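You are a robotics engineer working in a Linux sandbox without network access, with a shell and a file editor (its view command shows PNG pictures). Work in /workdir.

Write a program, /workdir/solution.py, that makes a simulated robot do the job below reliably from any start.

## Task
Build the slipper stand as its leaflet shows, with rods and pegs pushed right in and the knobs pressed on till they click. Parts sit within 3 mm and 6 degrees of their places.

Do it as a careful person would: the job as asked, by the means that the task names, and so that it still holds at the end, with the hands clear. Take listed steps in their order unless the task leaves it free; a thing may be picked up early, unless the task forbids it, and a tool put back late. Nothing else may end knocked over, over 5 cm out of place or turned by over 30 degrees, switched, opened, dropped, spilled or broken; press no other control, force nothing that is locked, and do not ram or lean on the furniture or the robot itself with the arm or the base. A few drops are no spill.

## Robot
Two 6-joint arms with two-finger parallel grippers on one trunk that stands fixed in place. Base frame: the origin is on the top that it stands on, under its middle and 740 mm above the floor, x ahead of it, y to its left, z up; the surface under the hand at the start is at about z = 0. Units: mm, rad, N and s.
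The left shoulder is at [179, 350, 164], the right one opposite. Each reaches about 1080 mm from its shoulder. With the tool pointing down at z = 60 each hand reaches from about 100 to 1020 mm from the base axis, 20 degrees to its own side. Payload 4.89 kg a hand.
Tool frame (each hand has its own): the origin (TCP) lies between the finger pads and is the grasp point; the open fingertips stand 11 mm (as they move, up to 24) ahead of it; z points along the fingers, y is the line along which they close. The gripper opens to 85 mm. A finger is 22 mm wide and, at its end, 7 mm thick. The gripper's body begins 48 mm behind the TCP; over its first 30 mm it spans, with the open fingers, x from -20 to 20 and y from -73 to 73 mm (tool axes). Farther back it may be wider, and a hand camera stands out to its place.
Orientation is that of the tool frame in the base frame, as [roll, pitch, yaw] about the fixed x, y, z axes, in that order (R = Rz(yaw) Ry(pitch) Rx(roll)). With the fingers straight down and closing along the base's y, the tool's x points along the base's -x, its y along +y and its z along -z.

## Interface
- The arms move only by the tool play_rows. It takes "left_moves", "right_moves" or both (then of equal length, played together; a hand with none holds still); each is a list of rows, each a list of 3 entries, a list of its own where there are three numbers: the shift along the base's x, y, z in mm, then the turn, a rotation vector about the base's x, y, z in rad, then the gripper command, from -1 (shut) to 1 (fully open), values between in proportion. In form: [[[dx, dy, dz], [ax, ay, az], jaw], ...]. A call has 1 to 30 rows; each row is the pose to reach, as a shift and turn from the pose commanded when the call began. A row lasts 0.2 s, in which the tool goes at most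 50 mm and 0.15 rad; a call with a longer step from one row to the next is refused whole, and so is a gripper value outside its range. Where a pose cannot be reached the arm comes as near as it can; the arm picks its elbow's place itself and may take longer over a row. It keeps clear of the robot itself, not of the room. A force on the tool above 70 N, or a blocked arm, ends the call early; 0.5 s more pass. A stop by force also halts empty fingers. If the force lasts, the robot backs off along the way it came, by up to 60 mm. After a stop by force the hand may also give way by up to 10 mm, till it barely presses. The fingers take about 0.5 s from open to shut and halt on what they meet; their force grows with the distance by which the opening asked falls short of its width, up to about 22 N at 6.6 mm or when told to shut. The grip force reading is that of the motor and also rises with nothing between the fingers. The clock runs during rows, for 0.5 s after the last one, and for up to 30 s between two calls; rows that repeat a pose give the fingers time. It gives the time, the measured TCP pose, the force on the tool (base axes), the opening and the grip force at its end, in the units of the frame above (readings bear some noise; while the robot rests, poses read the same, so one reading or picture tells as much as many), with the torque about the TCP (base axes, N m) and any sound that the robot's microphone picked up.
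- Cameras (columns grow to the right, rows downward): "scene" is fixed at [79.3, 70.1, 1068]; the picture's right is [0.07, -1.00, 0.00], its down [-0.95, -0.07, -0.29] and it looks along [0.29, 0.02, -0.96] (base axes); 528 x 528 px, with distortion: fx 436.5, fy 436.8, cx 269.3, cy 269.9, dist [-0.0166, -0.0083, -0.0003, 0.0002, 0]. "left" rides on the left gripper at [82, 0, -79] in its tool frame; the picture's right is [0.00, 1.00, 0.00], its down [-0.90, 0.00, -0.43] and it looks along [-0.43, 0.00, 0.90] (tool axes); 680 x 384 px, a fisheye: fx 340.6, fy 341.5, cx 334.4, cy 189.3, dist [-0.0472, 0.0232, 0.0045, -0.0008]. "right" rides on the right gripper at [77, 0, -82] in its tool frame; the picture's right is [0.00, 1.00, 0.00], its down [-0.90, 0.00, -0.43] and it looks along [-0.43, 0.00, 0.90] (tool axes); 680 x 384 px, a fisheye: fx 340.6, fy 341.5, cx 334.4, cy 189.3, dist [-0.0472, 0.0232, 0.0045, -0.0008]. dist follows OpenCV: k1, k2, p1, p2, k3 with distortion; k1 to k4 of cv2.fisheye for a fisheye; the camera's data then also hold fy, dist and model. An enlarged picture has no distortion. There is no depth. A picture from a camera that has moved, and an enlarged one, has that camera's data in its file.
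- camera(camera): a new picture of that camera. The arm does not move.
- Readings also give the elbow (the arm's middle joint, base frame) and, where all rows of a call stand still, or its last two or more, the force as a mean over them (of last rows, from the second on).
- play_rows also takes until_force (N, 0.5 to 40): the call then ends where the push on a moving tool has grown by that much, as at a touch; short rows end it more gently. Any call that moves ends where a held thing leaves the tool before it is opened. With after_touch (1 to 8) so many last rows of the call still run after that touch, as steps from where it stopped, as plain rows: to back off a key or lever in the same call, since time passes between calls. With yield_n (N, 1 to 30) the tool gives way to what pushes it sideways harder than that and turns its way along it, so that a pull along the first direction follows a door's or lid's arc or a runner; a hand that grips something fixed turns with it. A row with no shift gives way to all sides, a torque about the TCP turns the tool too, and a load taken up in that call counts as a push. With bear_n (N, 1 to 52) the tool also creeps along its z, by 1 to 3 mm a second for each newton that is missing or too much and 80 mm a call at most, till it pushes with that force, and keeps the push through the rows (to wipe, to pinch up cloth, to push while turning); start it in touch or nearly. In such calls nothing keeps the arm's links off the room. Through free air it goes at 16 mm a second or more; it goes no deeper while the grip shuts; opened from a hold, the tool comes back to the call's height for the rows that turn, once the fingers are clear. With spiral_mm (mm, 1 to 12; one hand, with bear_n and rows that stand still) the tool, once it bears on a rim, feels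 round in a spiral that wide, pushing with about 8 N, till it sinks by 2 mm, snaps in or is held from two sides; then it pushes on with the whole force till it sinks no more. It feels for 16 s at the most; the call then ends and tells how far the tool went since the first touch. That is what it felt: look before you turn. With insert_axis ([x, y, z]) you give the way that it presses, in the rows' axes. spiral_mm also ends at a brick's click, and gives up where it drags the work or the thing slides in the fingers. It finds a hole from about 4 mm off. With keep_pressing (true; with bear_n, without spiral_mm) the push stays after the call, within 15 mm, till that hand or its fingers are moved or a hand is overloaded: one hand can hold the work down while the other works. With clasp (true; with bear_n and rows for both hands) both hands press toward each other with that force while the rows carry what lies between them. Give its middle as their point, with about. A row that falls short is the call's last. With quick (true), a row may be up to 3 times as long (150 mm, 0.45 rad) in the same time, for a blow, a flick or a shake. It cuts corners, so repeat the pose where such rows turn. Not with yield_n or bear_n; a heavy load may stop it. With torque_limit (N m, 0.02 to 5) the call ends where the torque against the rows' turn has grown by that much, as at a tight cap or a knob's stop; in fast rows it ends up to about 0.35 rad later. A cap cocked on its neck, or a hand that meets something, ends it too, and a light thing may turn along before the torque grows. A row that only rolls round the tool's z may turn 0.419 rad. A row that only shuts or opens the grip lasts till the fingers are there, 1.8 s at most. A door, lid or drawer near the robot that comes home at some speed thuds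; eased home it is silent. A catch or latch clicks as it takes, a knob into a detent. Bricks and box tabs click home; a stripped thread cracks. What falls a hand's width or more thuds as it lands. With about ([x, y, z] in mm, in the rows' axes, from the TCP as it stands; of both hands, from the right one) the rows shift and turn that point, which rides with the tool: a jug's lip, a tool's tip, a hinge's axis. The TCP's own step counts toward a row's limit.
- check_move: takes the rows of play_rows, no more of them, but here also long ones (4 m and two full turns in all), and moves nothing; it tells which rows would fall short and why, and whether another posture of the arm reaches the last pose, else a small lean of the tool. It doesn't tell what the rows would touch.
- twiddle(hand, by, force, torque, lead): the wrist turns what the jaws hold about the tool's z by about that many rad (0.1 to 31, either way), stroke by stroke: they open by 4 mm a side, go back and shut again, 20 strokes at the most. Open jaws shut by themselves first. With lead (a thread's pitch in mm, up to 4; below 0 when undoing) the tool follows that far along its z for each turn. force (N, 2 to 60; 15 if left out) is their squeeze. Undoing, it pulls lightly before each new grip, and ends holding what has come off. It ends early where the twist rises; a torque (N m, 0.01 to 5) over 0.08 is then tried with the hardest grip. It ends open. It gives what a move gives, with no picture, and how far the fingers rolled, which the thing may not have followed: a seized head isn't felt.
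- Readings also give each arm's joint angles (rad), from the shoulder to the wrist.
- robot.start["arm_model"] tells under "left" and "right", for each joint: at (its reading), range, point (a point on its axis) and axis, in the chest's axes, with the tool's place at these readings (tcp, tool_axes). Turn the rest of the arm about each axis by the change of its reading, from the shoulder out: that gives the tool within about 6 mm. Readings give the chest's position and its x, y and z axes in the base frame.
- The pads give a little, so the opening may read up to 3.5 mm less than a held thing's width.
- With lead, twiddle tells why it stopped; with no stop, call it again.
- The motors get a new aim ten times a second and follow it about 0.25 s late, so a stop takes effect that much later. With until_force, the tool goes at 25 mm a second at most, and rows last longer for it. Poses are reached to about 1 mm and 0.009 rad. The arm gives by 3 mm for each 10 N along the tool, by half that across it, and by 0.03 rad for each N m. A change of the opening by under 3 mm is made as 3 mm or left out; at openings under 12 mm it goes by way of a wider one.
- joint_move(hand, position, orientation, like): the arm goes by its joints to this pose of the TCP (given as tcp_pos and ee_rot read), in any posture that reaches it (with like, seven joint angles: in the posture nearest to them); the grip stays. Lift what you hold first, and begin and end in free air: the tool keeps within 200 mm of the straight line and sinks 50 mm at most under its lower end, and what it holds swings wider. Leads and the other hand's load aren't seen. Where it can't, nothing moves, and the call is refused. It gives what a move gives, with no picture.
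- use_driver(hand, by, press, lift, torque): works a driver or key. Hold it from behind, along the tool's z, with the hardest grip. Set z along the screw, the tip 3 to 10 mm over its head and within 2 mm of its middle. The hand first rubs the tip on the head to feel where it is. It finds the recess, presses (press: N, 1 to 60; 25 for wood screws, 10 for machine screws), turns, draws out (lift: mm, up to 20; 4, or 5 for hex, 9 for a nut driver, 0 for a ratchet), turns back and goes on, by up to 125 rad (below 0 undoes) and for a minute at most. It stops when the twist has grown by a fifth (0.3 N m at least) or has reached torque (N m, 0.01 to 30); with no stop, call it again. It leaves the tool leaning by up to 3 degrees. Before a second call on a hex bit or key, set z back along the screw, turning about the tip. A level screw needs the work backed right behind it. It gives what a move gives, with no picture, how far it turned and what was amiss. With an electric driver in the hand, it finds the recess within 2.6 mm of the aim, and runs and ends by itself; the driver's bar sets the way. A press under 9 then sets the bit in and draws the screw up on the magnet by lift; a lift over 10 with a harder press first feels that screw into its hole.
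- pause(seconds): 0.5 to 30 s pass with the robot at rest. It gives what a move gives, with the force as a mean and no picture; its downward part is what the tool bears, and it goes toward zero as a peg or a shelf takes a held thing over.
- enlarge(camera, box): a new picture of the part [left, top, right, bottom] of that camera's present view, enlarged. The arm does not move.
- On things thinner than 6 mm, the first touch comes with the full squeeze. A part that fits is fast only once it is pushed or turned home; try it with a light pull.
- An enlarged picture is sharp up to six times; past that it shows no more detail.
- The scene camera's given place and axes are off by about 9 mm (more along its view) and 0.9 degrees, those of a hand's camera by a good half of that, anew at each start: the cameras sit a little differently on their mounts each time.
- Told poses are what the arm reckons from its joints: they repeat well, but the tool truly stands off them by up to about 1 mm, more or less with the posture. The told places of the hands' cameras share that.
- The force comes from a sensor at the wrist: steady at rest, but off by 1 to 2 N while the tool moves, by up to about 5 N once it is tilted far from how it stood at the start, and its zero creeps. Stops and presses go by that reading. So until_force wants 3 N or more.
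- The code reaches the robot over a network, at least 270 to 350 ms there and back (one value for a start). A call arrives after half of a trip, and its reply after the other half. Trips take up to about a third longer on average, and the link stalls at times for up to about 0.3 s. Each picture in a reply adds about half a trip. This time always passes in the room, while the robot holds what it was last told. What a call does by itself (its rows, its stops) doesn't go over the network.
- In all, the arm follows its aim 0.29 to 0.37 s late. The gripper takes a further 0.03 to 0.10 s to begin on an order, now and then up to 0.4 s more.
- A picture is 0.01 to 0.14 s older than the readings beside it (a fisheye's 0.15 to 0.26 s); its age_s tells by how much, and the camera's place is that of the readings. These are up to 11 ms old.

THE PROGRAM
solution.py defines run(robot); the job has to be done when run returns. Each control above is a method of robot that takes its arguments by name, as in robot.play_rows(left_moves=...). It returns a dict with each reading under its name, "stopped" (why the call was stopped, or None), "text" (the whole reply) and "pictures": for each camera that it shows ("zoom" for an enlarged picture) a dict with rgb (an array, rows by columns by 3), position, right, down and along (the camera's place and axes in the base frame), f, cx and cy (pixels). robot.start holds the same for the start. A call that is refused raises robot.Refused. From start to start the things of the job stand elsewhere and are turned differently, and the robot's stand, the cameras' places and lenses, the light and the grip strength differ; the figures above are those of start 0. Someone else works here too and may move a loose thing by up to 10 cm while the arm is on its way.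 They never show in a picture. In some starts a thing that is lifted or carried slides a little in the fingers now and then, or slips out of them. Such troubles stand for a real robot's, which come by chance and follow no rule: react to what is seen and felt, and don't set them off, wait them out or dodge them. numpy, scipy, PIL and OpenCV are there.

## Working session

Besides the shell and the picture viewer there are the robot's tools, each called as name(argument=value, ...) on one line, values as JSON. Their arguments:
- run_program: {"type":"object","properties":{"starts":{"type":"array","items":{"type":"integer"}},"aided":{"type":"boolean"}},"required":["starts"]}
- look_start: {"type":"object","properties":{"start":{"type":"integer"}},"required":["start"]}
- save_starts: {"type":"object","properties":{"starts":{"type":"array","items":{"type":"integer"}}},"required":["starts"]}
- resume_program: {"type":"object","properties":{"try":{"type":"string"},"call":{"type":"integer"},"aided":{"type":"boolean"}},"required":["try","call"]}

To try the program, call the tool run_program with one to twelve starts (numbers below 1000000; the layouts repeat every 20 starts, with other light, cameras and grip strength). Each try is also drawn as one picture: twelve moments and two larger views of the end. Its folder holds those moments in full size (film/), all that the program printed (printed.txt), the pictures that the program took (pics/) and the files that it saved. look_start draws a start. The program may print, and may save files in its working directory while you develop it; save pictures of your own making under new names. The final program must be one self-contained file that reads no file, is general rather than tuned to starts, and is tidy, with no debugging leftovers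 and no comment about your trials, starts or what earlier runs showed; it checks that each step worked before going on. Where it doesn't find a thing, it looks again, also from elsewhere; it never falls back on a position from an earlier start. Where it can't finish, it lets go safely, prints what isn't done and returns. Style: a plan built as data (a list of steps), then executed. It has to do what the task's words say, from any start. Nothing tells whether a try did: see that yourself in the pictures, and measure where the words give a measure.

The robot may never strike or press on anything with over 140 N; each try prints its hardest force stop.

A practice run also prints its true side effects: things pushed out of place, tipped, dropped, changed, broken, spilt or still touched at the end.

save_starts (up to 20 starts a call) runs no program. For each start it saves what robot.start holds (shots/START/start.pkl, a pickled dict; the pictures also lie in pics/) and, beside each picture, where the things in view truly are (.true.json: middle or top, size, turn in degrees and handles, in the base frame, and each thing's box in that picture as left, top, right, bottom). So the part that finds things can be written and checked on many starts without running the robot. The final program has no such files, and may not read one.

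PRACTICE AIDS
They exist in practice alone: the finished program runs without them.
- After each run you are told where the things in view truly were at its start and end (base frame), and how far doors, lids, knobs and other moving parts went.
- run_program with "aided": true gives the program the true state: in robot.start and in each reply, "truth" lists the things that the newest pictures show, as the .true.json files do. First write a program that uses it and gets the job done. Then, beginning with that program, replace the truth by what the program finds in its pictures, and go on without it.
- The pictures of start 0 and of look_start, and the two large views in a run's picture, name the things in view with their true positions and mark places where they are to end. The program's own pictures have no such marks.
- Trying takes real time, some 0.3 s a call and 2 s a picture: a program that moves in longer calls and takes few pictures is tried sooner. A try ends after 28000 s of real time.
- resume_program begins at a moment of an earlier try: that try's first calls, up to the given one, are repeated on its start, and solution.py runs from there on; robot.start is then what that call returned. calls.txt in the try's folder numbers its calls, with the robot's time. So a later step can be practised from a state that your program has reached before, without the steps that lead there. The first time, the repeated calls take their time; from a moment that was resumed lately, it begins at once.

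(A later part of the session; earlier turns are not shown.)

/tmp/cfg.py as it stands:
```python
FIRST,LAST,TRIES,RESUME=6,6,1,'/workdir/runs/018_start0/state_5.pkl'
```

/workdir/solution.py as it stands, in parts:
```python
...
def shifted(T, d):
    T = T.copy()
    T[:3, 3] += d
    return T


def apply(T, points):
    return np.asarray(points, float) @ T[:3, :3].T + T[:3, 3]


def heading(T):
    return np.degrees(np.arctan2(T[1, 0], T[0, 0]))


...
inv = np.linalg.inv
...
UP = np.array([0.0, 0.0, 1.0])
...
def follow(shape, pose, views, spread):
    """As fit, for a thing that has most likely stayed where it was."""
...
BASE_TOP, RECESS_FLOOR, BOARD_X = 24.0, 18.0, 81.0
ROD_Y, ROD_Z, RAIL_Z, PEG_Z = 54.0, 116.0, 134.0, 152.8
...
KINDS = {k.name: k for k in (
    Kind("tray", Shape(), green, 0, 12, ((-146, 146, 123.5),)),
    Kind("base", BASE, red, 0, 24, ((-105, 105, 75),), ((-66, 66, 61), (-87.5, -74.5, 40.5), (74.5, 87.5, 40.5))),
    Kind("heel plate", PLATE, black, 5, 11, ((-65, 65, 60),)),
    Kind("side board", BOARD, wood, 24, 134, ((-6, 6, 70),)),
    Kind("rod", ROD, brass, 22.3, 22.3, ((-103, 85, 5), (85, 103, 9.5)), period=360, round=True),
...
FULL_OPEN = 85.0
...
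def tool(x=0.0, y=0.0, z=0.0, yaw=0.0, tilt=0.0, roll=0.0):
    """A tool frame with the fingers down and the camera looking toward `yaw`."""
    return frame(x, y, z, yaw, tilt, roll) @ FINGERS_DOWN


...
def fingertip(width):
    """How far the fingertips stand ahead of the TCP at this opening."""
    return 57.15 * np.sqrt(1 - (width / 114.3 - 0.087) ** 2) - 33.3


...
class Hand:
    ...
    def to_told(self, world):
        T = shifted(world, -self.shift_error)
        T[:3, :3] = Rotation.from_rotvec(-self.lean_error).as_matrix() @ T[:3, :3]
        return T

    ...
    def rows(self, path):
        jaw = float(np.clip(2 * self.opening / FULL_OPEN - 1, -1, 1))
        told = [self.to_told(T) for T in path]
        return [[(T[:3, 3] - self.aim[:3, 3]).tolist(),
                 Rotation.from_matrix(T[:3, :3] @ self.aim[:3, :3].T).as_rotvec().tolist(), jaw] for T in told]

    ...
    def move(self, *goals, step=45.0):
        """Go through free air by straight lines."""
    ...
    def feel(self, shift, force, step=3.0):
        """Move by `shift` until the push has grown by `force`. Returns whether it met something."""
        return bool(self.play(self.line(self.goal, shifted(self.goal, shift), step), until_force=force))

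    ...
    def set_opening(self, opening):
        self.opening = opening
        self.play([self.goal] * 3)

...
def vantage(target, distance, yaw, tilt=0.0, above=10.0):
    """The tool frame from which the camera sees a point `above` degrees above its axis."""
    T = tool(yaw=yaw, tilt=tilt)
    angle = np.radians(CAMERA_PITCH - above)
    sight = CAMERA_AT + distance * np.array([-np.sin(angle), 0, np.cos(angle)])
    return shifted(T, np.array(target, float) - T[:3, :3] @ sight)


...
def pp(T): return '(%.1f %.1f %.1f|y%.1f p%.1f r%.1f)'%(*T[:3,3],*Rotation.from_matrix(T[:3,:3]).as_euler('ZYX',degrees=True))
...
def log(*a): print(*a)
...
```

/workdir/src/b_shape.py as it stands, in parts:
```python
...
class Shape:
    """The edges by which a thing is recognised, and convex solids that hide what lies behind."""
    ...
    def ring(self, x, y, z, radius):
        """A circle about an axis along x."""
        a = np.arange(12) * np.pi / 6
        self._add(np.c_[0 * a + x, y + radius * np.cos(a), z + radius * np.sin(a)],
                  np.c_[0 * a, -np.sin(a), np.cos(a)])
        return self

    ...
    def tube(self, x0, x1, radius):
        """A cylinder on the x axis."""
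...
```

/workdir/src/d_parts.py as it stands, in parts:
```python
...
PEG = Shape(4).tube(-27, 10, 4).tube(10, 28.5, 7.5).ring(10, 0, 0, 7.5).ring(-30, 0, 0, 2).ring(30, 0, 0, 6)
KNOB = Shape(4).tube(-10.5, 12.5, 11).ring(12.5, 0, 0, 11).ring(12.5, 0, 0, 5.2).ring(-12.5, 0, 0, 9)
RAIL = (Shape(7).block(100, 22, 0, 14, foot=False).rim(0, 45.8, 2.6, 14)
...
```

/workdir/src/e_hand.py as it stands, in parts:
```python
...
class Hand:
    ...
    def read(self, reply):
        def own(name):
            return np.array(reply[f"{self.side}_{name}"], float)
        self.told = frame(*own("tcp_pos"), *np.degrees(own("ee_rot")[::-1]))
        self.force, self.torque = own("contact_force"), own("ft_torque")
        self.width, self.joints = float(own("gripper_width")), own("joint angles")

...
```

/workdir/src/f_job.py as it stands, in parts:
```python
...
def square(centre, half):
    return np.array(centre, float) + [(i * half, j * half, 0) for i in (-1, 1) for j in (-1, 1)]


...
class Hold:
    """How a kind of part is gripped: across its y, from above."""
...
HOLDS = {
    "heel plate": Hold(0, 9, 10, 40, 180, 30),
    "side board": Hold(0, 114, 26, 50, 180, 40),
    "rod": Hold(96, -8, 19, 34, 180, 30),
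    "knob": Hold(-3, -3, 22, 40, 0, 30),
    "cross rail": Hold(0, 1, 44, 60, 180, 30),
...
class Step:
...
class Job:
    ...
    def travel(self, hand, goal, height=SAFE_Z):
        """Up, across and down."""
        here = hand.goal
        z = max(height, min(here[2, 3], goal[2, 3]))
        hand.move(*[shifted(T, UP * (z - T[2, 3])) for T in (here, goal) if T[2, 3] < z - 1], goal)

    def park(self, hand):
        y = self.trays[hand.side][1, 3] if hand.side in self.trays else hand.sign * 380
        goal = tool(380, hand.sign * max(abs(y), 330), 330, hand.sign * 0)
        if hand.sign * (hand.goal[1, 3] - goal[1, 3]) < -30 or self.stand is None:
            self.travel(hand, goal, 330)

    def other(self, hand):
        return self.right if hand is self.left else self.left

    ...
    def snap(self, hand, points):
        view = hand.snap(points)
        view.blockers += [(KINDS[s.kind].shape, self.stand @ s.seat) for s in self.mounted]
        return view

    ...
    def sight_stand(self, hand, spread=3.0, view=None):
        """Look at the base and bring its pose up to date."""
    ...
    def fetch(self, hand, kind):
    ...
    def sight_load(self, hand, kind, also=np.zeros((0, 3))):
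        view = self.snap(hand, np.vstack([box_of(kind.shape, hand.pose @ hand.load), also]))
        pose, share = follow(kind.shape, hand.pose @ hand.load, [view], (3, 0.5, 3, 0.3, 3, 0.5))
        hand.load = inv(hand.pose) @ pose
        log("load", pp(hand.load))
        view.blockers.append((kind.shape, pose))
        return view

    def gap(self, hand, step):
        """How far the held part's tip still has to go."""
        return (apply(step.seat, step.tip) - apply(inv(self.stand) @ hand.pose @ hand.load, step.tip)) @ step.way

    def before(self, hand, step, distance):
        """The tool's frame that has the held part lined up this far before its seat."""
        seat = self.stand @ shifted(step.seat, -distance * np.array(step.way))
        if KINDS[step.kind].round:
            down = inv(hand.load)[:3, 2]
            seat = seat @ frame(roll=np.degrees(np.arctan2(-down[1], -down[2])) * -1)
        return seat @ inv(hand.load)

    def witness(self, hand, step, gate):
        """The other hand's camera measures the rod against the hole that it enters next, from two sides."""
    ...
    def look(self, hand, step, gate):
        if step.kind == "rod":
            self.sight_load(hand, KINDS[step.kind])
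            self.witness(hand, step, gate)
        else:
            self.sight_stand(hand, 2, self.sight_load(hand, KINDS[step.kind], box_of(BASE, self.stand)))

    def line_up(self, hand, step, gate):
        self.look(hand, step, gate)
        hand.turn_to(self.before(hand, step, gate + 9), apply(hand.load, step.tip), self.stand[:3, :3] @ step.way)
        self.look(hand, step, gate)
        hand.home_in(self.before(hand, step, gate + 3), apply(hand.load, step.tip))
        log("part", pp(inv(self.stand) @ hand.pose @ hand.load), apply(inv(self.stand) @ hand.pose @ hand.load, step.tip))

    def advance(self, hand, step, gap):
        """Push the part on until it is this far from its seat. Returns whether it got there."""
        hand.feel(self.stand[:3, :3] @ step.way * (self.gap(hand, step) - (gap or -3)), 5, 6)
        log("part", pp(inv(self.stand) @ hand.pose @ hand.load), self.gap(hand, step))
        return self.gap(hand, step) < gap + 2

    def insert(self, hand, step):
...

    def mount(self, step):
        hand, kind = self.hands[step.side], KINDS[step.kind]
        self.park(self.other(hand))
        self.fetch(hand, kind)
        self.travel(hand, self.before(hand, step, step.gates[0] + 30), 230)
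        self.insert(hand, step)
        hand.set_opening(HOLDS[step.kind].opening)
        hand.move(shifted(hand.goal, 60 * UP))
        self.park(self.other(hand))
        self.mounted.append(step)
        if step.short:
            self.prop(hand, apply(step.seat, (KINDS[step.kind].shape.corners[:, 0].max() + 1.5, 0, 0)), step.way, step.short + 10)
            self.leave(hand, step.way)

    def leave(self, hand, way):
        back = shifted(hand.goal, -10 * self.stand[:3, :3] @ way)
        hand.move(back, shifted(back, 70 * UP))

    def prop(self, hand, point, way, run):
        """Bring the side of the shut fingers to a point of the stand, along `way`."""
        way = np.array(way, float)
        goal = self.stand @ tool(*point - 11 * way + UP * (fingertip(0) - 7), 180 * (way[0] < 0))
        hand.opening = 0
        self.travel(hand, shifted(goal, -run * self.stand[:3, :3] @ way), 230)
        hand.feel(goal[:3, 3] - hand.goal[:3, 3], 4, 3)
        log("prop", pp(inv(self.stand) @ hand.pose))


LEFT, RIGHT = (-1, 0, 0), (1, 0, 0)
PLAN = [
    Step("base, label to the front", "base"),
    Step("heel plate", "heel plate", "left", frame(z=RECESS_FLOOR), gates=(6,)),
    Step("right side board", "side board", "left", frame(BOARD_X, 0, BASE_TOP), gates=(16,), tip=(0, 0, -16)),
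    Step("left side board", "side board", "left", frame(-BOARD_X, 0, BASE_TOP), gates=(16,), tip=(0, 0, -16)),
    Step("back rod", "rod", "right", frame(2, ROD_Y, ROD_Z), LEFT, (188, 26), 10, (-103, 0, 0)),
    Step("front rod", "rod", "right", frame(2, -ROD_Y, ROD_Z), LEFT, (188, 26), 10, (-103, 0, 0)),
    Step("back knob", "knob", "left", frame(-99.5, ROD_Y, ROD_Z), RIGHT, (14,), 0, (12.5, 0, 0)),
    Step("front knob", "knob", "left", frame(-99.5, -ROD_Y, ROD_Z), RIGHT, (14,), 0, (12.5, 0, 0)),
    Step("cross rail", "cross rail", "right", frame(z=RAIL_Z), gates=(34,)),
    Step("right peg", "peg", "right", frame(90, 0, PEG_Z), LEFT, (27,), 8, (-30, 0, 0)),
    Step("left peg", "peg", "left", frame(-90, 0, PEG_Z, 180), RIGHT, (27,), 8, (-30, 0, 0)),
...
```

```bash
cd /workdir; for f in dbg.py x2.py x3.py mk.sh g.sh v.py refit.py dev.py; do echo "=== $f"; cat $f; done; ls runs; ls runs/020*
```

```text
=== dbg.py
import pickle, os
np.set_printoptions(precision=2,suppress=True,linewidth=200)
def pp(T): return '(%.1f %.1f %.1f|y%.1f p%.1f r%.1f)'%(*T[:3,3],*Rotation.from_matrix(T[:3,:3]).as_euler('ZYX',degrees=True))
class Spy:
    """logs calls, saves pictures and the job's state"""
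    def __init__(s,robot): s.r=robot; s.start=robot.start; s.n=0; s.Refused=robot.Refused; s.truth=None
    def __getattr__(s,k):
        f=getattr(s.r,k)
        def g(**kw):
            r=f(**kw); s.n+=1; s.truth=r.get('truth',s.truth)
            if k=='play_rows':
                h='left' if 'left_moves' in kw else 'right'
                o={a:b for a,b in kw.items() if not a.endswith('moves')}
                extra=[l for l in r['text'].split('\n') if not l.startswith(('left_','right_','chest','t:','right joints','left joints'))]
                print('   #%d %s n%d'%(s.n,h[0],len(kw[h+'_moves'])),o or '',r[h+'_tcp_pos'],'F',r[h+'_contact_force'],'M',r[h+'_ft_torque'],'w',r[h+'_gripper_width'],' / '.join(extra).replace('the force on the tool changed by as much as was asked; the commanded pose now lies on the row\'s line, as far along as the tool got','TOUCH')[:330])
            return r
        return g
_fit=fit; _nfit=[0]
def fit(shape,guess,views,spread,*a,**k):
    r=_fit(shape,guess,views,spread,*a,**k); _nfit[0]+=1
    name=[n for n,v in globals().items() if v is shape and n.isupper()]; name=name[0] if name else 'X'
    d=untwist(inv(guess)@r[0])
    print('   fit%03d %s%s %s %.2f'%(_nfit[0],name,'~'*bool(k),pp(r[0]),r[1]))
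    out=[]
    for v in views:
        out.append(dict(jpg=cv2.imencode('.jpg',v.rgb,[1,93])[1],pose=v.pose,f=v.f,centre=v.centre,blockers=[(b.solids,T) for b,T in v.blockers]))
    pickle.dump(dict(name=name,guess=guess,spread=spread,views=out,pose=r[0],share=r[1]),open('fit%03d.pkl'%_nfit[0],'wb'))
    return r
def log(*a): print(*a)
def load_state(robot,path):
    d,hs=pickle.load(open(path,'rb'))
    job=Job.__new__(Job); job.__dict__.update(d); job.robot=robot; job.hands={}
    for s,v in hs.items():
        h=Hand.__new__(Hand); h.__dict__.update(v); h.robot=robot; job.hands[s]=h
        L=View.__new__(View); L.__dict__.update(v['lens']); h.lens=L
    job.left,job.right=job.hands['left'],job.hands['right']
    robot.n=d.get('ncall',248)
    job.mounted=[PLAN[i] for i in d['mounted_i']]
    return job
def save_state(job,tag):
    d={k:v for k,v in job.__dict__.items() if k not in('robot','hands','left','right','mounted')}
    d['ncall']=job.robot.n
    d['mounted_i']=[PLAN.index(s) for s in job.mounted]
    hs={s:{k:(v if k!='lens' else {a:b for a,b in v.__dict__.items() if a!='tones'}) for k,v in h.__dict__.items() if k not in('robot','reply')} for s,h in job.hands.items()}
    print('STATE',tag,'after call',job.robot.n)
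    pickle.dump((d,hs),open('state_%s.pkl'%tag,'wb'))
=== x2.py
def run(robot):
    import traceback
    job=Job(Spy(robot)) if not RESUME else load_state(Spy(robot),RESUME)
    try:
        for i,step in enumerate(PLAN):
            if i<FIRST or i>LAST: continue
            for attempt in range(TRIES):
                print('=== step',i,step.title)
                try:
                    (job.place_base if step.kind=='base' else job.mount)(step)
                    break
                except Trouble as e:
                    print('TROUBLE',e)
                    h=job.hands[step.side]
                    h.set_opening(max(h.width+8,22)); h.move(shifted(h.goal,80*UP)); h.opening=85
            else: return
            save_state(job,str(i))
    except Exception: print(traceback.format_exc()[-900:])
    print(' '*1500)
=== x3.py
def both(job,dl,dr,**o):
    L,R=job.left,job.right
    pl,pr=shifted(L.goal,dl),shifted(R.goal,dr)
    r=job.robot.play_rows(left_moves=L.rows([pl]*3),right_moves=R.rows([pr]*3),**o)
    L.read(r);R.read(r);L.aim=L.to_told(pl);R.aim=R.to_told(pr)
    return r
def run(robot):
    job=load_state(Spy(robot),RESUME); L,R=job.left,job.right
    step=PLAN[6]; kind=KINDS['knob']
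    job.fetch(L,kind)
    job.travel(L,job.before(L,step,45),230)
    job.prop(R,np.array([105,54,116.]),LEFT,10)
    job.line_up(L,step,14)
    job.advance(L,step,0)
    way=job.stand[:3,0]
    for k in range(9):
        r=both(job,way*1.0,-way*0.6)
        print('sq',round(job.gap(L,step),1),pp(inv(job.stand)@R.pose),L.force@way,R.force@way,[l for l in r['text'].split('\n') if 'heard' in l])
        if -L.force@way>36: break
    job.sight_load(L,kind)
    print(' '*1500)
=== mk.sh
#!/bin/bash
# mk.sh first last tries [resume-run-folder]
cd /workdir
R=None; [ -n "$4" ] && R="'/workdir/runs/$4/state_$(($1-1)).pkl'"
echo "FIRST,LAST,TRIES,RESUME=$1,$2,$3,$R" > /tmp/cfg.py
./build.sh src/[f-z]_*.py dbg.py /tmp/cfg.py ${X:-x2.py}
=== g.sh
#!/bin/bash
# g.sh run [extra pattern]
grep -E "TROUBLE|===|bear_n|TOUCH|heard|STATE|Error|^[a-z]${2:+|$2}" /workdir/runs/$1*/printed.txt | grep -vE '^(found|width|cal|label|pivot|slid)' | cut -c1-${W:-200}
=== v.py
exec(open('/workdir/dev.py').read())
def load_fit(run,n):
    d=pickle.load(open(glob.glob(f'/workdir/runs/{run}*/fit{int(n):03d}.pkl')[0],'rb'))
    vs=[]
    for x in d['views']:
        v=View.__new__(View); v.rgb=cv2.imdecode(x['jpg'],1); v.pose=x['pose']; v.f=x['f']; v.centre=x['centre']; v.fisheye=None
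        v.blockers=[]
        for sol,T in x['blockers']:
            s=Shape(); s.solids=sol; v.blockers.append((s,T))
        v.tones=cv2.GaussianBlur(v.rgb.astype(np.float32),(0,0),1.0)+25; vs.append(v)
    d['views']=vs; return d
def bright(im,g=0.6): return (255*(im/255.)**g).astype(np.uint8)
if __name__=='__main__':
    ims=[]
    for a in sys.argv[3:]:
        raw=a.endswith('r'); a=a.rstrip('r'); n,_,k=a.partition('.')
        d=load_fit(sys.argv[1],n); v=d['views'][int(k or -1)]
        im=bright(np.ascontiguousarray(v.rgb[:,:,::-1]),0.7)
        if not raw: im=overlay(v,globals()[d['name']] if d['name'] in globals() else BASE,d['pose'],im)
        cv2.putText(im,a,(5,25),0,0.8,(0,255,0),2); ims.append(im)
    size=int(sys.argv[2]); sheet(ims,min(len(ims),1400//size),size=size)
=== refit.py
exec(open('/workdir/v.py').read().split("if __name__")[0])
for n in sys.argv[2:]:
    d=load_fit(sys.argv[1],n)
    p,sh=fit(globals()[d['name']],d['guess'],d['views'],d['spread'])
    print(n,d['name'],'was',pp(d['pose']),'%.2f'%d['share'],'now',pp(p),'%.2f'%sh)
=== dev.py
import pickle,glob,os,sys
for f in sorted(glob.glob('/workdir/src/[a-e]_*.py')): exec(compile(open(f).read(),f,'exec'))
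np.set_printoptions(precision=2,suppress=True,linewidth=170)
def overlay(v,shape,pose,img=None,col=(0,255,255)):
    img=np.ascontiguousarray(v.rgb[:,:,::-1]).copy() if img is None else img
    e=Edges(v,shape,pose,2.5)
    if len(e.world):
        o,w=e.nearest(max(.5,1.5*e.pixel))
        for p,ww in zip(v.project(e.world),w):
            cv2.circle(img,tuple(int(round(c*16)) for c in p),24,col if ww>0.1 else (255,0,255),-1,cv2.LINE_AA,4)
    return img
def sheet(ims,cols=3,out='/tmp/m.png',size=None):
    if size: ims=[cv2.resize(i,(size,int(size*i.shape[0]/i.shape[1])),interpolation=cv2.INTER_AREA) for i in ims]
    h=max(i.shape[0] for i in ims); w=max(i.shape[1] for i in ims)
    W=np.zeros((h*((len(ims)+cols-1)//cols),w*cols,3),np.uint8)
    for k,i in enumerate(ims): W[k//cols*h:k//cols*h+i.shape[0],k%cols*w:k%cols*w+i.shape[1]]=i
    cv2.imwrite(out,W)
def rect(v,T,xr,yr,s=4):
    X,Y=np.meshgrid(np.arange(xr[0]*s,xr[1]*s)/s,np.arange(yr[0]*s,yr[1]*s)/s)
    return v.sample(v.rgb,v.project(apply(T,np.dstack([X,Y,0*X]))))
def pp(T): return '(%.2f %.2f %.2f | y%.2f p%.2f r%.2f)'%(*T[:3,3],*Rotation.from_matrix(T[:3,:3]).as_euler('ZYX',degrees=True))
002_start0
003_start0
004_start0
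005_start0
006_start14
007_start1
007_start14
007_start8
008_start0
009_start0
010_start0
011_start0
012_start0
013_start0
014_start0
015_start0
016_start0
017_start0
018_start0
019_start0
020_start0
calls.txt
film
film.png
fit001.pkl
fit002.pkl
fit003.pkl
fit004.pkl
fit005.pkl
fit006.pkl
fit007.pkl
fit008.pkl
fit009.pkl
fit010.pkl
fit011.pkl
fit012.pkl
fit013.pkl
fit014.pkl
pics
printed.txt
solution.py
```

```bash
cd /workdir; python v.py 020 460 2 4 10; ls start0/pics; cat build.sh; ls shots/0 shots/0/pics
```

```text
000_left.json
000_left.png
000_right.json
000_right.png
000_scene.json
000_scene.png
#!/bin/bash
# usage: build.sh extra.py...  -> solution.py = src/[a-e]* + extras
cd /workdir; cat src/[a-e]_*.py "$@" > solution.py
shots/0:
pics
start.pkl

shots/0/pics:
000_left.json
000_left.png
000_left.true.json
000_right.json
000_right.png
000_right.true.json
000_scene.json
000_scene.png
000_scene.true.json
```

View /tmp/m.png

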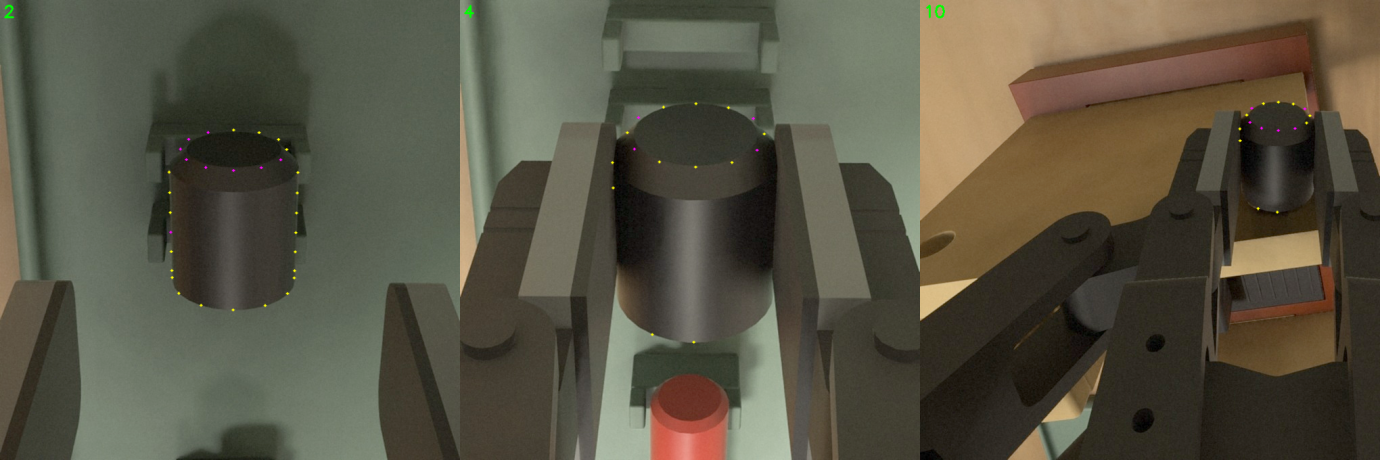

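View /workdir/runs/018_start0/film.png

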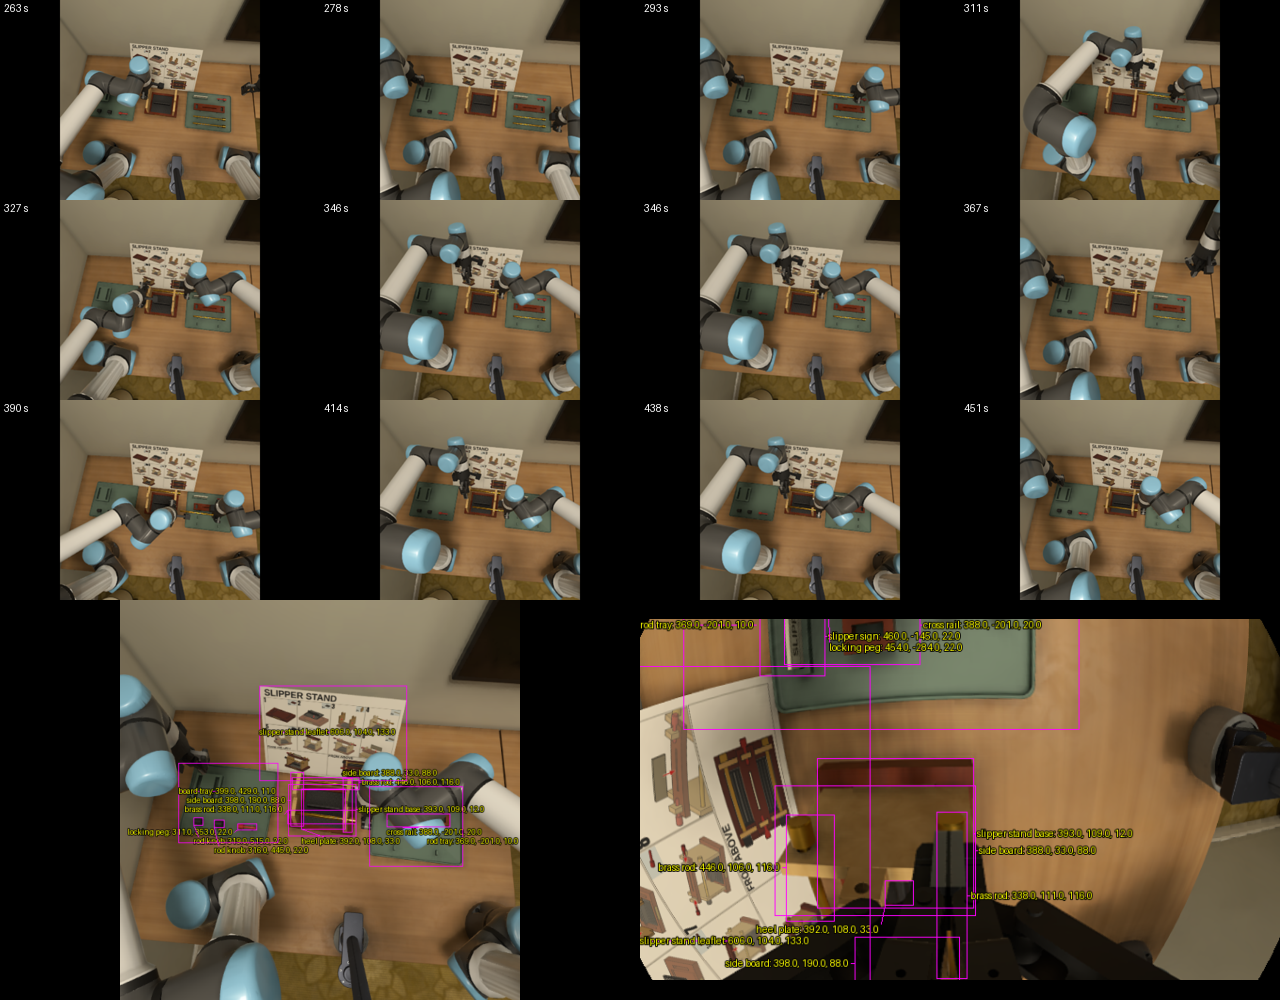

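```bash
cd /workdir; python - <<'E'
import re
p='src/d_parts.py'; s=open(p).read()
s=s.replace("KNOB = Shape(4).tube(-10.5, 12.5, 11).ring(12.5, 0, 0, 11).ring(12.5, 0, 0, 5.2).ring(-12.5, 0, 0, 9)",
"KNOB = Shape(4).tube(-9.5, 12.5, 11).ring(12.5, 0, 0, 11).ring(-9.5, 0, 0, 11).ring(-12.5, 0, 0, 8)")
open(p,'w').write(s)
E
python refit.py 020 1 2 3 4 5; grep -E "fit00[1-5]|load" runs/020*/printed.txt; ls runs/018_start0/pics | head -5; ls runs/018_start0/pics | wc -l; cat shots/0/pics/000_scene.true.json | python -c "
import json,sys
d=json.load(sys.stdin)
for t in (d if isinstance(d,list) else d.get('things',d)): print(t)
" | cut -c1-260
```

```text
1 KNOB was (316.43 444.67 22.39 | y-92.54 p-0.00 r0.00) 0.81 now (316.41 444.73 22.47 | y-92.32 p-0.00 r0.00) 0.81
2 KNOB was (316.52 444.66 22.50 | y-92.35 p-0.03 r-0.00) 0.69 now (316.52 444.76 22.58 | y-92.39 p-0.03 r-0.00) 0.90
3 KNOB was (315.91 445.19 52.46 | y-92.44 p-0.37 r-0.05) 0.43 now (316.24 444.64 52.61 | y-92.46 p-0.25 r-0.05) 0.81
4 KNOB was (316.23 443.73 51.66 | y-92.49 p-2.85 r-0.05) 0.75 now (316.25 444.57 52.57 | y-92.45 p-0.36 r-0.05) 0.81
5 KNOB was (455.91 250.31 115.56 | y-93.78 p-0.60 r0.19) 0.56 now (455.88 250.50 115.78 | y-93.75 p0.53 r0.19) 0.78
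   fit001 KNOB (316.4 444.7 22.4|y-92.5 p-0.0 r0.0) 0.81
   fit002 KNOB (316.5 444.7 22.5|y-92.3 p-0.0 r-0.0) 0.69
   fit003 KNOB~ (315.9 445.2 52.5|y-92.4 p-0.4 r-0.0) 0.43
   fit004 KNOB (316.2 443.7 51.7|y-92.5 p-2.8 r-0.0) 0.75
load (-4.5 0.6 21.0|y-179.9 p2.9 r-180.0)
   fit005 KNOB~ (455.9 250.3 115.6|y-93.8 p-0.6 r0.2) 0.56
load (-4.5 0.8 21.1|y-179.8 p3.3 r-180.0)
load (-4.5 0.8 20.9|y-179.8 p3.5 r-180.0)
load (-4.4 0.7 21.0|y-179.8 p3.6 r-180.0)
182_zoom.json
182_zoom.png
185_zoom.json
185_zoom.png
189_zoom.json
66
{'name': 'slipper stand base', 'centre': [355.0, 124.0, 12.0], 'size': [210.0, 150.0, 24.0], 'yaw': -25.0, 'tilt': 0, 'foot_top_z': [0.0, 24.0], 'box': [213, 241, 309, 342]}
{'name': 'heel plate', 'centre': [436.0, 367.0, 20.0], 'size': [130.0, 120.0, 30.0], 'yaw': -93.0, 'tilt': 0, 'foot_top_z': [5.0, 35.0], 'box': [140, 229, 199, 278]}
{'name': 'cross rail', 'centre': [388.0, -201.0, 20.0], 'size': [200.0, 44.0, 14.0], 'yaw': -93.0, 'tilt': 0, 'foot_top_z': [13.0, 27.0], 'box': [352, 272, 435, 299]}
{'name': 'slipper sign', 'centre': [460.0, -145.0, 22.0], 'size': [90.0, 4.0, 32.0], 'yaw': -93.0, 'tilt': 0, 'foot_top_z': [6.0, 38.0], 'box': [352, 251, 390, 260]}
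{'name': 'side board', 'centre': [439.0, 539.0, 86.0], 'size': [12.0, 140.0, 160.0], 'yaw': -93.0, 'tilt': 0, 'foot_top_z': [6.0, 166.0], 'box': [75, 202, 110, 272]}
{'name': 'brass rod', 'centre': [277.0, -199.0, 22.0], 'size': [19.0, 19.0, 206.0], 'yaw': -3.0, 'tilt': 90, 'foot_top_z': [11.0, 33.0], 'box': [350, 323, 437, 339]}
{'name': 'locking peg', 'centre': [310.0, 353.0, 22.0], 'size': [15.0, 15.0, 60.0], 'yaw': 178.0, 'tilt': 90, 'foot_top_z': [14.0, 30.0], 'box': [155, 295, 180, 303]}
{'name': 'side board', 'centre': [436.0, 479.0, 86.0], 'size': [12.0, 140.0, 160.0], 'yaw': -93.0, 'tilt': 0, 'foot_top_z': [6.0, 166.0], 'box': [100, 205, 134, 275]}
{'name': 'brass rod', 'centre': [322.0, -201.0, 22.0], 'size': [19.0, 19.0, 206.0], 'yaw': -3.0, 'tilt': 90, 'foot_top_z': [11.0, 33.0], 'box': [351, 304, 437, 320]}
{'name': 'locking peg', 'centre': [454.0, -285.0, 22.0], 'size': [15.0, 15.0, 60.0], 'yaw': -174.0, 'tilt': 90, 'foot_top_z': [15.0, 30.0], 'box': [414, 259, 439, 267]}
{'name': 'rod knob', 'centre': [319.0, 515.0, 22.0], 'size': [22.0, 22.0, 25.0], 'yaw': -2.0, 'tilt': 90, 'foot_top_z': [10.0, 34.0], 'box': [97, 287, 109, 297]}
{'name': 'rod knob', 'centre': [316.0, 445.0, 22.0], 'size': [22.0, 22.0, 25.0], 'yaw': -2.0, 'tilt': 90, 'foot_top_z': [10.0, 34.0], 'box': [124, 290, 137, 300]}
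{'name': 'slipper stand leaflet', 'centre': [606.0, 104.0, 133.0], 'size': [420.0, 193.0, 265.0], 'yaw': -93.0, 'tilt': 0, 'foot_top_z': [0.0, 265.0], 'box': [184, 113, 374, 242]}
{'name': 'board tray', 'centre': [399.0, 429.0, 11.0], 'size': [295.0, 250.0, 22.0], 'yaw': -93.0, 'tilt': 0, 'foot_top_z': [0.0, 22.0], 'box': [77, 215, 208, 320]}
{'name': 'rod tray', 'centre': [369.0, -201.0, 10.0], 'size': [295.0, 250.0, 21.0], 'yaw': -93.0, 'tilt': 0, 'foot_top_z': [0.0, 21.0], 'box': [329, 241, 452, 351]}
```

```bash
cd /workdir; python - <<'E'
p='src/f_job.py'; s=open(p).read()
s=s.replace('''    "knob": Hold(-3, -3, 22, 40, 0, 30),''','''    "knob": Hold(-3, -5, 22, 40, 0, 30),''')
a=s.index("    def mount(self, step):"); b=s.index("    def leave(self")
s=s[:a]+'''    def mount(self, step):
        hand, kind = self.hands[step.side], KINDS[step.kind]
        self.park(self.other(hand))
        self.fetch(hand, kind)
        self.travel(hand, self.before(hand, step, step.gates[0] + 30), 230)
        if step.kind == "knob":
            self.prop(self.right, (105, step.seat[1, 3], ROD_Z), LEFT, 10)
            self.line_up(hand, step, step.gates[0])
            self.advance(hand, step, 0)
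            self.squeeze(step)
            self.leave(self.right, LEFT)
        else:
            self.insert(hand, step)
        hand.set_opening(HOLDS[step.kind].opening)
        hand.move(shifted(hand.goal, 60 * UP))
        self.park(self.other(hand))
        self.mounted.append(step)
        if step.short:
            end = KINDS[step.kind].shape.corners[:, 0].max() + 1.5
            self.prop(hand, apply(step.seat, (end, 0, 0)), step.way, step.short + 10)
            self.leave(hand, step.way)
        self.inspect(hand, step)

    def inspect(self, hand, step):
        self.park(self.other(hand))
        hand.opening = FULL_OPEN
        self.travel(hand, vantage(apply(self.stand, (0, 0, 70)), 330, heading(self.stand) + 90, 15), 260)
        view = self.snap(hand, apply(self.stand, list(itertools.product((-125, 125), (-80, 80), (0, 170)))))
        self.sight_stand(hand, 3, view)
        every = view.blockers
        for i, s in enumerate(self.mounted):
            view.blockers = every[:i + 1] + every[i + 2:]
            pose, share = follow(KINDS[s.kind].shape, self.stand @ s.seat, [view], (3, 1, 1, 0.3, 2 if "board" in s.kind else 0.5, 0.5))
            log("is", s.title, pp(inv(s.seat) @ inv(self.stand) @ pose), round(share, 2))

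    def squeeze(self, step):
        way = self.stand[:3, 0]
        for k in range(14):
            back = 116 - apply(inv(self.stand), self.right.pose[:3, 3])[0]
            goals = {self.left: shifted(self.left.goal, 1.2 * way), self.right: shifted(self.right.goal, back * way)}
            reply = self.robot.play_rows(**{f"{h.side}_moves": h.rows([T] * 3) for h, T in goals.items()})
            for h, T in goals.items():
                h.read(reply)
                h.aim = h.to_told(T)
            log("sq", round(self.gap(self.left, step), 1), round(back, 1), self.left.force @ way, self.right.force @ way, reply["stopped"], [l for l in reply["text"].split("\\n") if "heard" in l])
            if "click" in reply["text"] or -self.left.force @ way > 36:
                break
        self.sight_load(self.left, KINDS["knob"])
        goals = {self.left: self.left.pose, self.right: self.right.pose}
        reply = self.robot.play_rows(**{f"{h.side}_moves": h.rows([T] * 3) for h, T in goals.items()})
        for h, T in goals.items():
            h.read(reply)
            h.aim = h.to_told(T)

    def straighten(self, step):
        hand = self.hands[step.side]
        self.park(self.other(hand))
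        for x in (BOARD_X, -BOARD_X):
            grip = self.stand @ tool(x, 0, 148 + fingertip(12), 90)
            hand.opening = 44
            self.travel(hand, shifted(grip, 35 * UP), 230)
            hand.feel(-35 * UP, 5, 5)
            hand.set_opening(0)
            log("tenon", hand.width, hand.force)
            hand.set_opening(30)
            hand.move(shifted(hand.goal, 45 * UP))
        self.inspect(hand, step)

'''+s[b:]
s=s.replace('''    Step("cross rail",''','''    Step("boards upright", "upright"),
    Step("cross rail",''')
s=s.replace('''        if step.kind == "rod":
            self.sight_load(hand, KINDS[step.kind])
            self.witness(hand, step, gate)
''','''        if step.kind == "rod":
            self.sight_load(hand, KINDS[step.kind])
            self.witness(hand, step, gate)
        elif step.kind in ("knob", "peg", "sign"):
            self.sight_load(hand, KINDS[step.kind], apply(self.stand, square(step.seat[:3, 3], 50)))
''')
open(p,'w').write(s)
p='x2.py'; s=open(p).read()
s=s.replace("(job.place_base if step.kind=='base' else job.mount)(step)","{'base':job.place_base,'upright':job.straighten}.get(step.kind,job.mount)(step)")
open(p,'w').write(s)
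E
./mk.sh 0 9 2; python -c "import ast;ast.parse(open('/workdir/solution.py').read())"
```

```text
(no output)
```

run_program(starts=[0])

```text
start 0: the program ran to its end; ended at 667 s after 375 calls; force stops 0; side effects: none; picture: runs/021_start0/film.png
truly, at the start (base frame, mm): slipper stand base middle [355.0, 124.0, 12.0], turned -25.0 degrees; heel plate middle [436.0, 367.0, 20.0], turned -93.0 degrees; cross rail middle [388.0, -201.0, 20.0], turned -93.0 degrees; slipper sign middle [460.0, -145.0, 22.0], turned -93.0 degrees; side board middle [439.0, 539.0, 86.0], turned -93.0 degrees; brass rod middle [277.0, -199.0, 22.0], turned -3.0 degrees; locking peg middle [310.0, 353.0, 22.0], turned 178.0 degrees; side board middle [436.0, 479.0, 86.0], turned -93.0 degrees; brass rod middle [322.0, -201.0, 22.0], turned -3.0 degrees; locking peg middle [454.0, -285.0, 22.0], turned -174.0 degrees; rod knob middle [319.0, 515.0, 22.0], turned -2.0 degrees; rod knob middle [316.0, 445.0, 22.0], turned -2.0 degrees; slipper stand leaflet middle [606.0, 104.0, 133.0], turned -93.0 degrees; board tray middle [399.0, 429.0, 11.0], turned -93.0 degrees; rod tray middle [369.0, -201.0, 10.0], turned -93.0 degrees
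truly, at the end (base frame, mm): slipper stand base middle [393.0, 108.0, 12.0], turned -95.0 degrees; heel plate middle [392.0, 107.0, 33.0], turned -95.0 degrees; cross rail middle [393.0, 107.0, 141.0], turned -95.0 degrees; slipper sign middle [460.0, -145.0, 22.0], turned -93.0 degrees; side board middle [399.0, 188.0, 88.0], turned -95.0 degrees; brass rod middle [445.0, 99.0, 115.0], turned -5.0 degrees; locking peg middle [311.0, 353.0, 22.0], turned 177.0 degrees; side board middle [385.0, 27.0, 88.0], turned -95.0 degrees; brass rod middle [338.0, 109.0, 115.0], turned -5.0 degrees; locking peg middle [454.0, -284.0, 22.0], turned 178.0 degrees; rod knob middle [346.0, 211.0, 115.0], turned -5.0 degrees; rod knob middle [454.0, 202.0, 115.0], turned -5.0 degrees; slipper stand leaflet middle [606.0, 104.0, 133.0], turned -93.0 degrees; board tray middle [399.0, 429.0, 11.0], turned -93.0 degrees; rod tray middle [370.0, -201.0, 10.0], turned -93.0 degrees
1 15.9|y-95.2 p-0.0 r0.0) 0.75
   fit249 PLATE (394.4 106.1 20.8|y-95.0 p0.0 r0.1) 0.86
is heel plate (0.2 1.2 2.8|y-0.0 p0.0 r0.1) 0.86
   fit250 BOARD~ (386.0 25.2 23.9|y-95.0 p-0.2 r0.2) 0.88
is right side board (0.6 -0.2 -0.1|y-0.1 p-0.2 r0.2) 0.88
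   fit251 BOARD~ (400.3 187.0 23.9|y-95.1 p-0.1 r0.2) 0.96
is left side board (0.2 0.1 -0.1|y-0.1 p-0.1 r0.2) 0.96
   fit252 ROD~ (445.7 99.1 115.6|y-94.9 p-0.0 r-0.0) 0.89
is back rod (0.8 -1.0 -0.4|y0.1 p-0.0 r-0.0) 0.89
   fit253 ROD~ (338.9 108.4 115.8|y-95.0 p-0.0 r-0.0) 0.69
   fit254 ROD (338.8 107.9 115.7|y-95.0 p0.0 r-0.0) 0.81
is front rod (1.3 -0.3 -0.3|y-0.0 p0.0 r-0.0) 0.81
   fit255 KNOB~ (454.8 200.6 115.6|y-94.9 p-0.0 r-0.0) 0.87
is back knob (0.4 -0.8 -0.4|y0.0 p-0.0 r-0.0) 0.87
   fit256 KNOB~ (347.4 209.9 115.9|y-94.9 p-0.0 r-0.0) 0.91
is front knob (0.5 -0.5 -0.1|y0.1 p-0.0 r-0.0) 0.91
   fit257 RAIL~ (393.4 105.7 133.9|y-95.0 p-0.1 r0.0) 0.98
is cross rail (0.8 0.2 -0.1|y-0.0 p-0.1 r0.0) 0.98
STATE 9 after call 375
```

```bash
cd /workdir; W=190 ./g.sh 021 | awk '/=== step 6/{f=1} f' | grep -vE "^is (heel|.* rod)"; ./g.sh 021 | grep -E "STATE|TROUBLE"
```

```text
=== step 6 back knob
load (-3.4 1.1 19.7|y179.8 p0.0 r-180.0)
prop (116.2 54.4 132.3|y0.0 p0.0 r179.9)
load (-3.6 1.2 19.3|y179.8 p0.2 r-180.0)
load (-3.4 1.3 19.1|y179.8 p0.2 r-180.0)
part (-116.3 53.5 116.1|y-0.0 p0.0 r0.1) [-103.77   53.5   116.09]
   #274 l n4 {'until_force': 5} [454.1, 205.1, 135.3] F [-0.6, 1.2, -0.3] M [-0.04, -0.07, 0.02] w 21.7 stopped in row 4 (left hand): TOUCH
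part (-98.6 53.8 116.2|y-0.0 p0.0 r0.1) -0.8737954026941424
sq -1.2 -0.2 -3.034729950856636 2.3463277752798 None []
sq -1.2 -1.7 -7.479417316564916 7.687483134028028 None []
sq -1.2 -1.4 -9.87884933923679 10.303831682061695 None []
   #278 l n3  [454.0, 204.7, 135.2] F [1.2, 14.2, 0.3] M [0.13, -0.07, 0.08] w 21.7 heard: snap
sq -1.0 -1.3 -14.25048127385889 14.458547091322004 None ['heard: snap']
sq -1.7 -0.2 -16.30683709269072 16.459548894865012 None []
sq -1.9 -0.7 -19.49427884572165 18.56900896108892 None []
sq -2.3 -0.9 -22.998244678896583 21.955665823684278 None []
sq -3.7 -1.0 -22.544460444478897 23.24171332795441 None []
sq -4.2 -0.2 -25.497284256350675 25.070052145629028 None []
sq -4.6 -0.6 -26.798783408521423 27.243716935040432 None []
sq -6.5 -0.3 -25.603492751134826 25.79385715280058 None []
sq -6.8 0.1 -27.00909899388128 27.006849225984535 None []
sq -8.2 -0.1 -27.613345262576512 27.522588415692976 None []
sq -10.5 -0.3 -24.560913895922518 25.061201437730347 None []
load (6.1 1.2 20.2|y179.8 p0.9 r-180.0)
is right side board (0.0 0.0 0.0|y0.0 p-0.1 r-0.1) 0.78
is left side board (9.2 0.1 -0.0|y0.1 p-1.5 r0.0) 0.62
is back knob (-1.5 -0.7 -0.3|y-0.0 p-0.0 r0.0) 0.88
STATE 6 after call 296
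=== step 7 front knob
load (-3.6 1.0 19.6|y-179.9 p0.0 r-180.0)
prop (116.9 -53.7 132.3|y-0.3 p-0.1 r179.9)
load (-3.6 1.2 19.6|y-179.9 p-0.0 r-180.0)
load (-3.5 1.3 19.5|y-180.0 p0.1 r-180.0)
part (-116.4 -54.6 115.8|y0.2 p0.1 r0.1) [-103.9   -54.54  115.76]
part (-98.1 -54.0 115.9|y0.2 p0.3 r0.1) -1.3554220126198828
sq -1.5 -0.9 -7.315759281526247 7.579633701781276 None []
sq -1.4 -2.2 -14.142177843277446 14.540645715946896 None []
   #320 l n3  [346.4, 214.1, 135.4] F [1.5, 17.5, -0.3] M [0.25, -0.02, 0.02] w 21.7 heard: snap
sq -1.7 -1.7 -17.56413124521481 18.100624206786637 None ['heard: snap']
sq -1.7 -1.0 -21.73929978718225 22.160568386549034 None []
sq -2.6 -0.7 -22.202408143772004 22.51531565390966 None []
sq -4.0 -0.8 -22.328257475124662 22.74078195342968 None []
sq -4.4 0.2 -24.021745933969815 24.437702048762787 None []
sq -5.5 -0.3 -26.160854507281194 26.49999438060414 None []
sq -6.7 -0.8 -25.512568819992286 26.409121533498546 None []
sq -7.8 0.2 -25.706490271753204 26.725460680124158 None []
sq -9.2 0.1 -25.040716342340765 25.61218578815965 None []
sq -10.3 0.4 -24.900810405352544 25.322079004719324 None []
sq -11.9 0.4 -22.808854073837942 22.644596621750274 None []
sq -13.0 0.5 -22.13433602336374 22.277673596839925 None []
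load (7.6 1.1 20.9|y-180.0 p0.2 r-180.0)
is right side board (0.5 -0.0 0.4|y-0.1 p-2.4 r-0.0) 0.78
is left side board (9.2 0.2 -0.3|y-0.1 p-0.5 r0.1) 0.67
is back knob (-4.2 -0.5 -0.3|y0.1 p-0.0 r-0.0) 0.9
is front knob (-0.7 -0.8 0.1|y0.1 p-0.0 r-0.0) 0.88
STATE 7 after call 339
=== step 8 boards upright
tenon 12.2 [0.  0.3 0.3]
tenon 12.2 [-0.3  0.1  0.6]
is right side board (0.3 -0.1 -0.5|y-0.1 p0.1 r0.1) 0.77
is left side board (0.7 0.1 -0.4|y-0.0 p0.2 r0.1) 0.82
is back knob (1.1 -0.9 -0.4|y0.0 p-0.0 r-0.0) 0.82
is front knob (1.1 -0.5 -0.1|y0.0 p-0.0 r-0.0) 0.91
STATE 8 after call 352
=== step 9 cross rail
load (-1.4 0.1 21.6|y0.1 p-0.3 r179.9)
load (-1.4 0.1 21.5|y0.1 p-0.3 r179.9)
load (-1.4 0.1 21.5|y0.1 p-0.3 r179.9)
part (0.9 0.8 170.9|y-0.1 p-0.2 r-0.2) [  0.88   0.82 170.89]
   #371 r n7 {'until_force': 5} [392.8, 104.7, 155.3] F [-0.3, 0.2, 0.8] M [0.02, -0.04, 0.02] w 44.1 stopped in row 7 (right hand): TOUCH
part (0.7 0.4 133.8|y-0.1 p0.2 r-0.1) -0.20105803337298767
is right side board (0.6 -0.2 -0.1|y-0.1 p-0.2 r0.2) 0.88
is left side board (0.2 0.1 -0.1|y-0.1 p-0.1 r0.2) 0.96
is back knob (0.4 -0.8 -0.4|y0.0 p-0.0 r-0.0) 0.87
is front knob (0.5 -0.5 -0.1|y0.1 p-0.0 r-0.0) 0.91
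is cross rail (0.8 0.2 -0.1|y-0.0 p-0.1 r0.0) 0.98
STATE 9 after call 375
STATE 0 after call 65
TROUBLE the heel plate is not in the hand
STATE 1 after call 103
STATE 2 after call 126
STATE 3 after call 149
STATE 4 after call 201
STATE 5 after call 252
STATE 6 after call 296
STATE 7 after call 339
STATE 8 after call 352
STATE 9 after call 375
```

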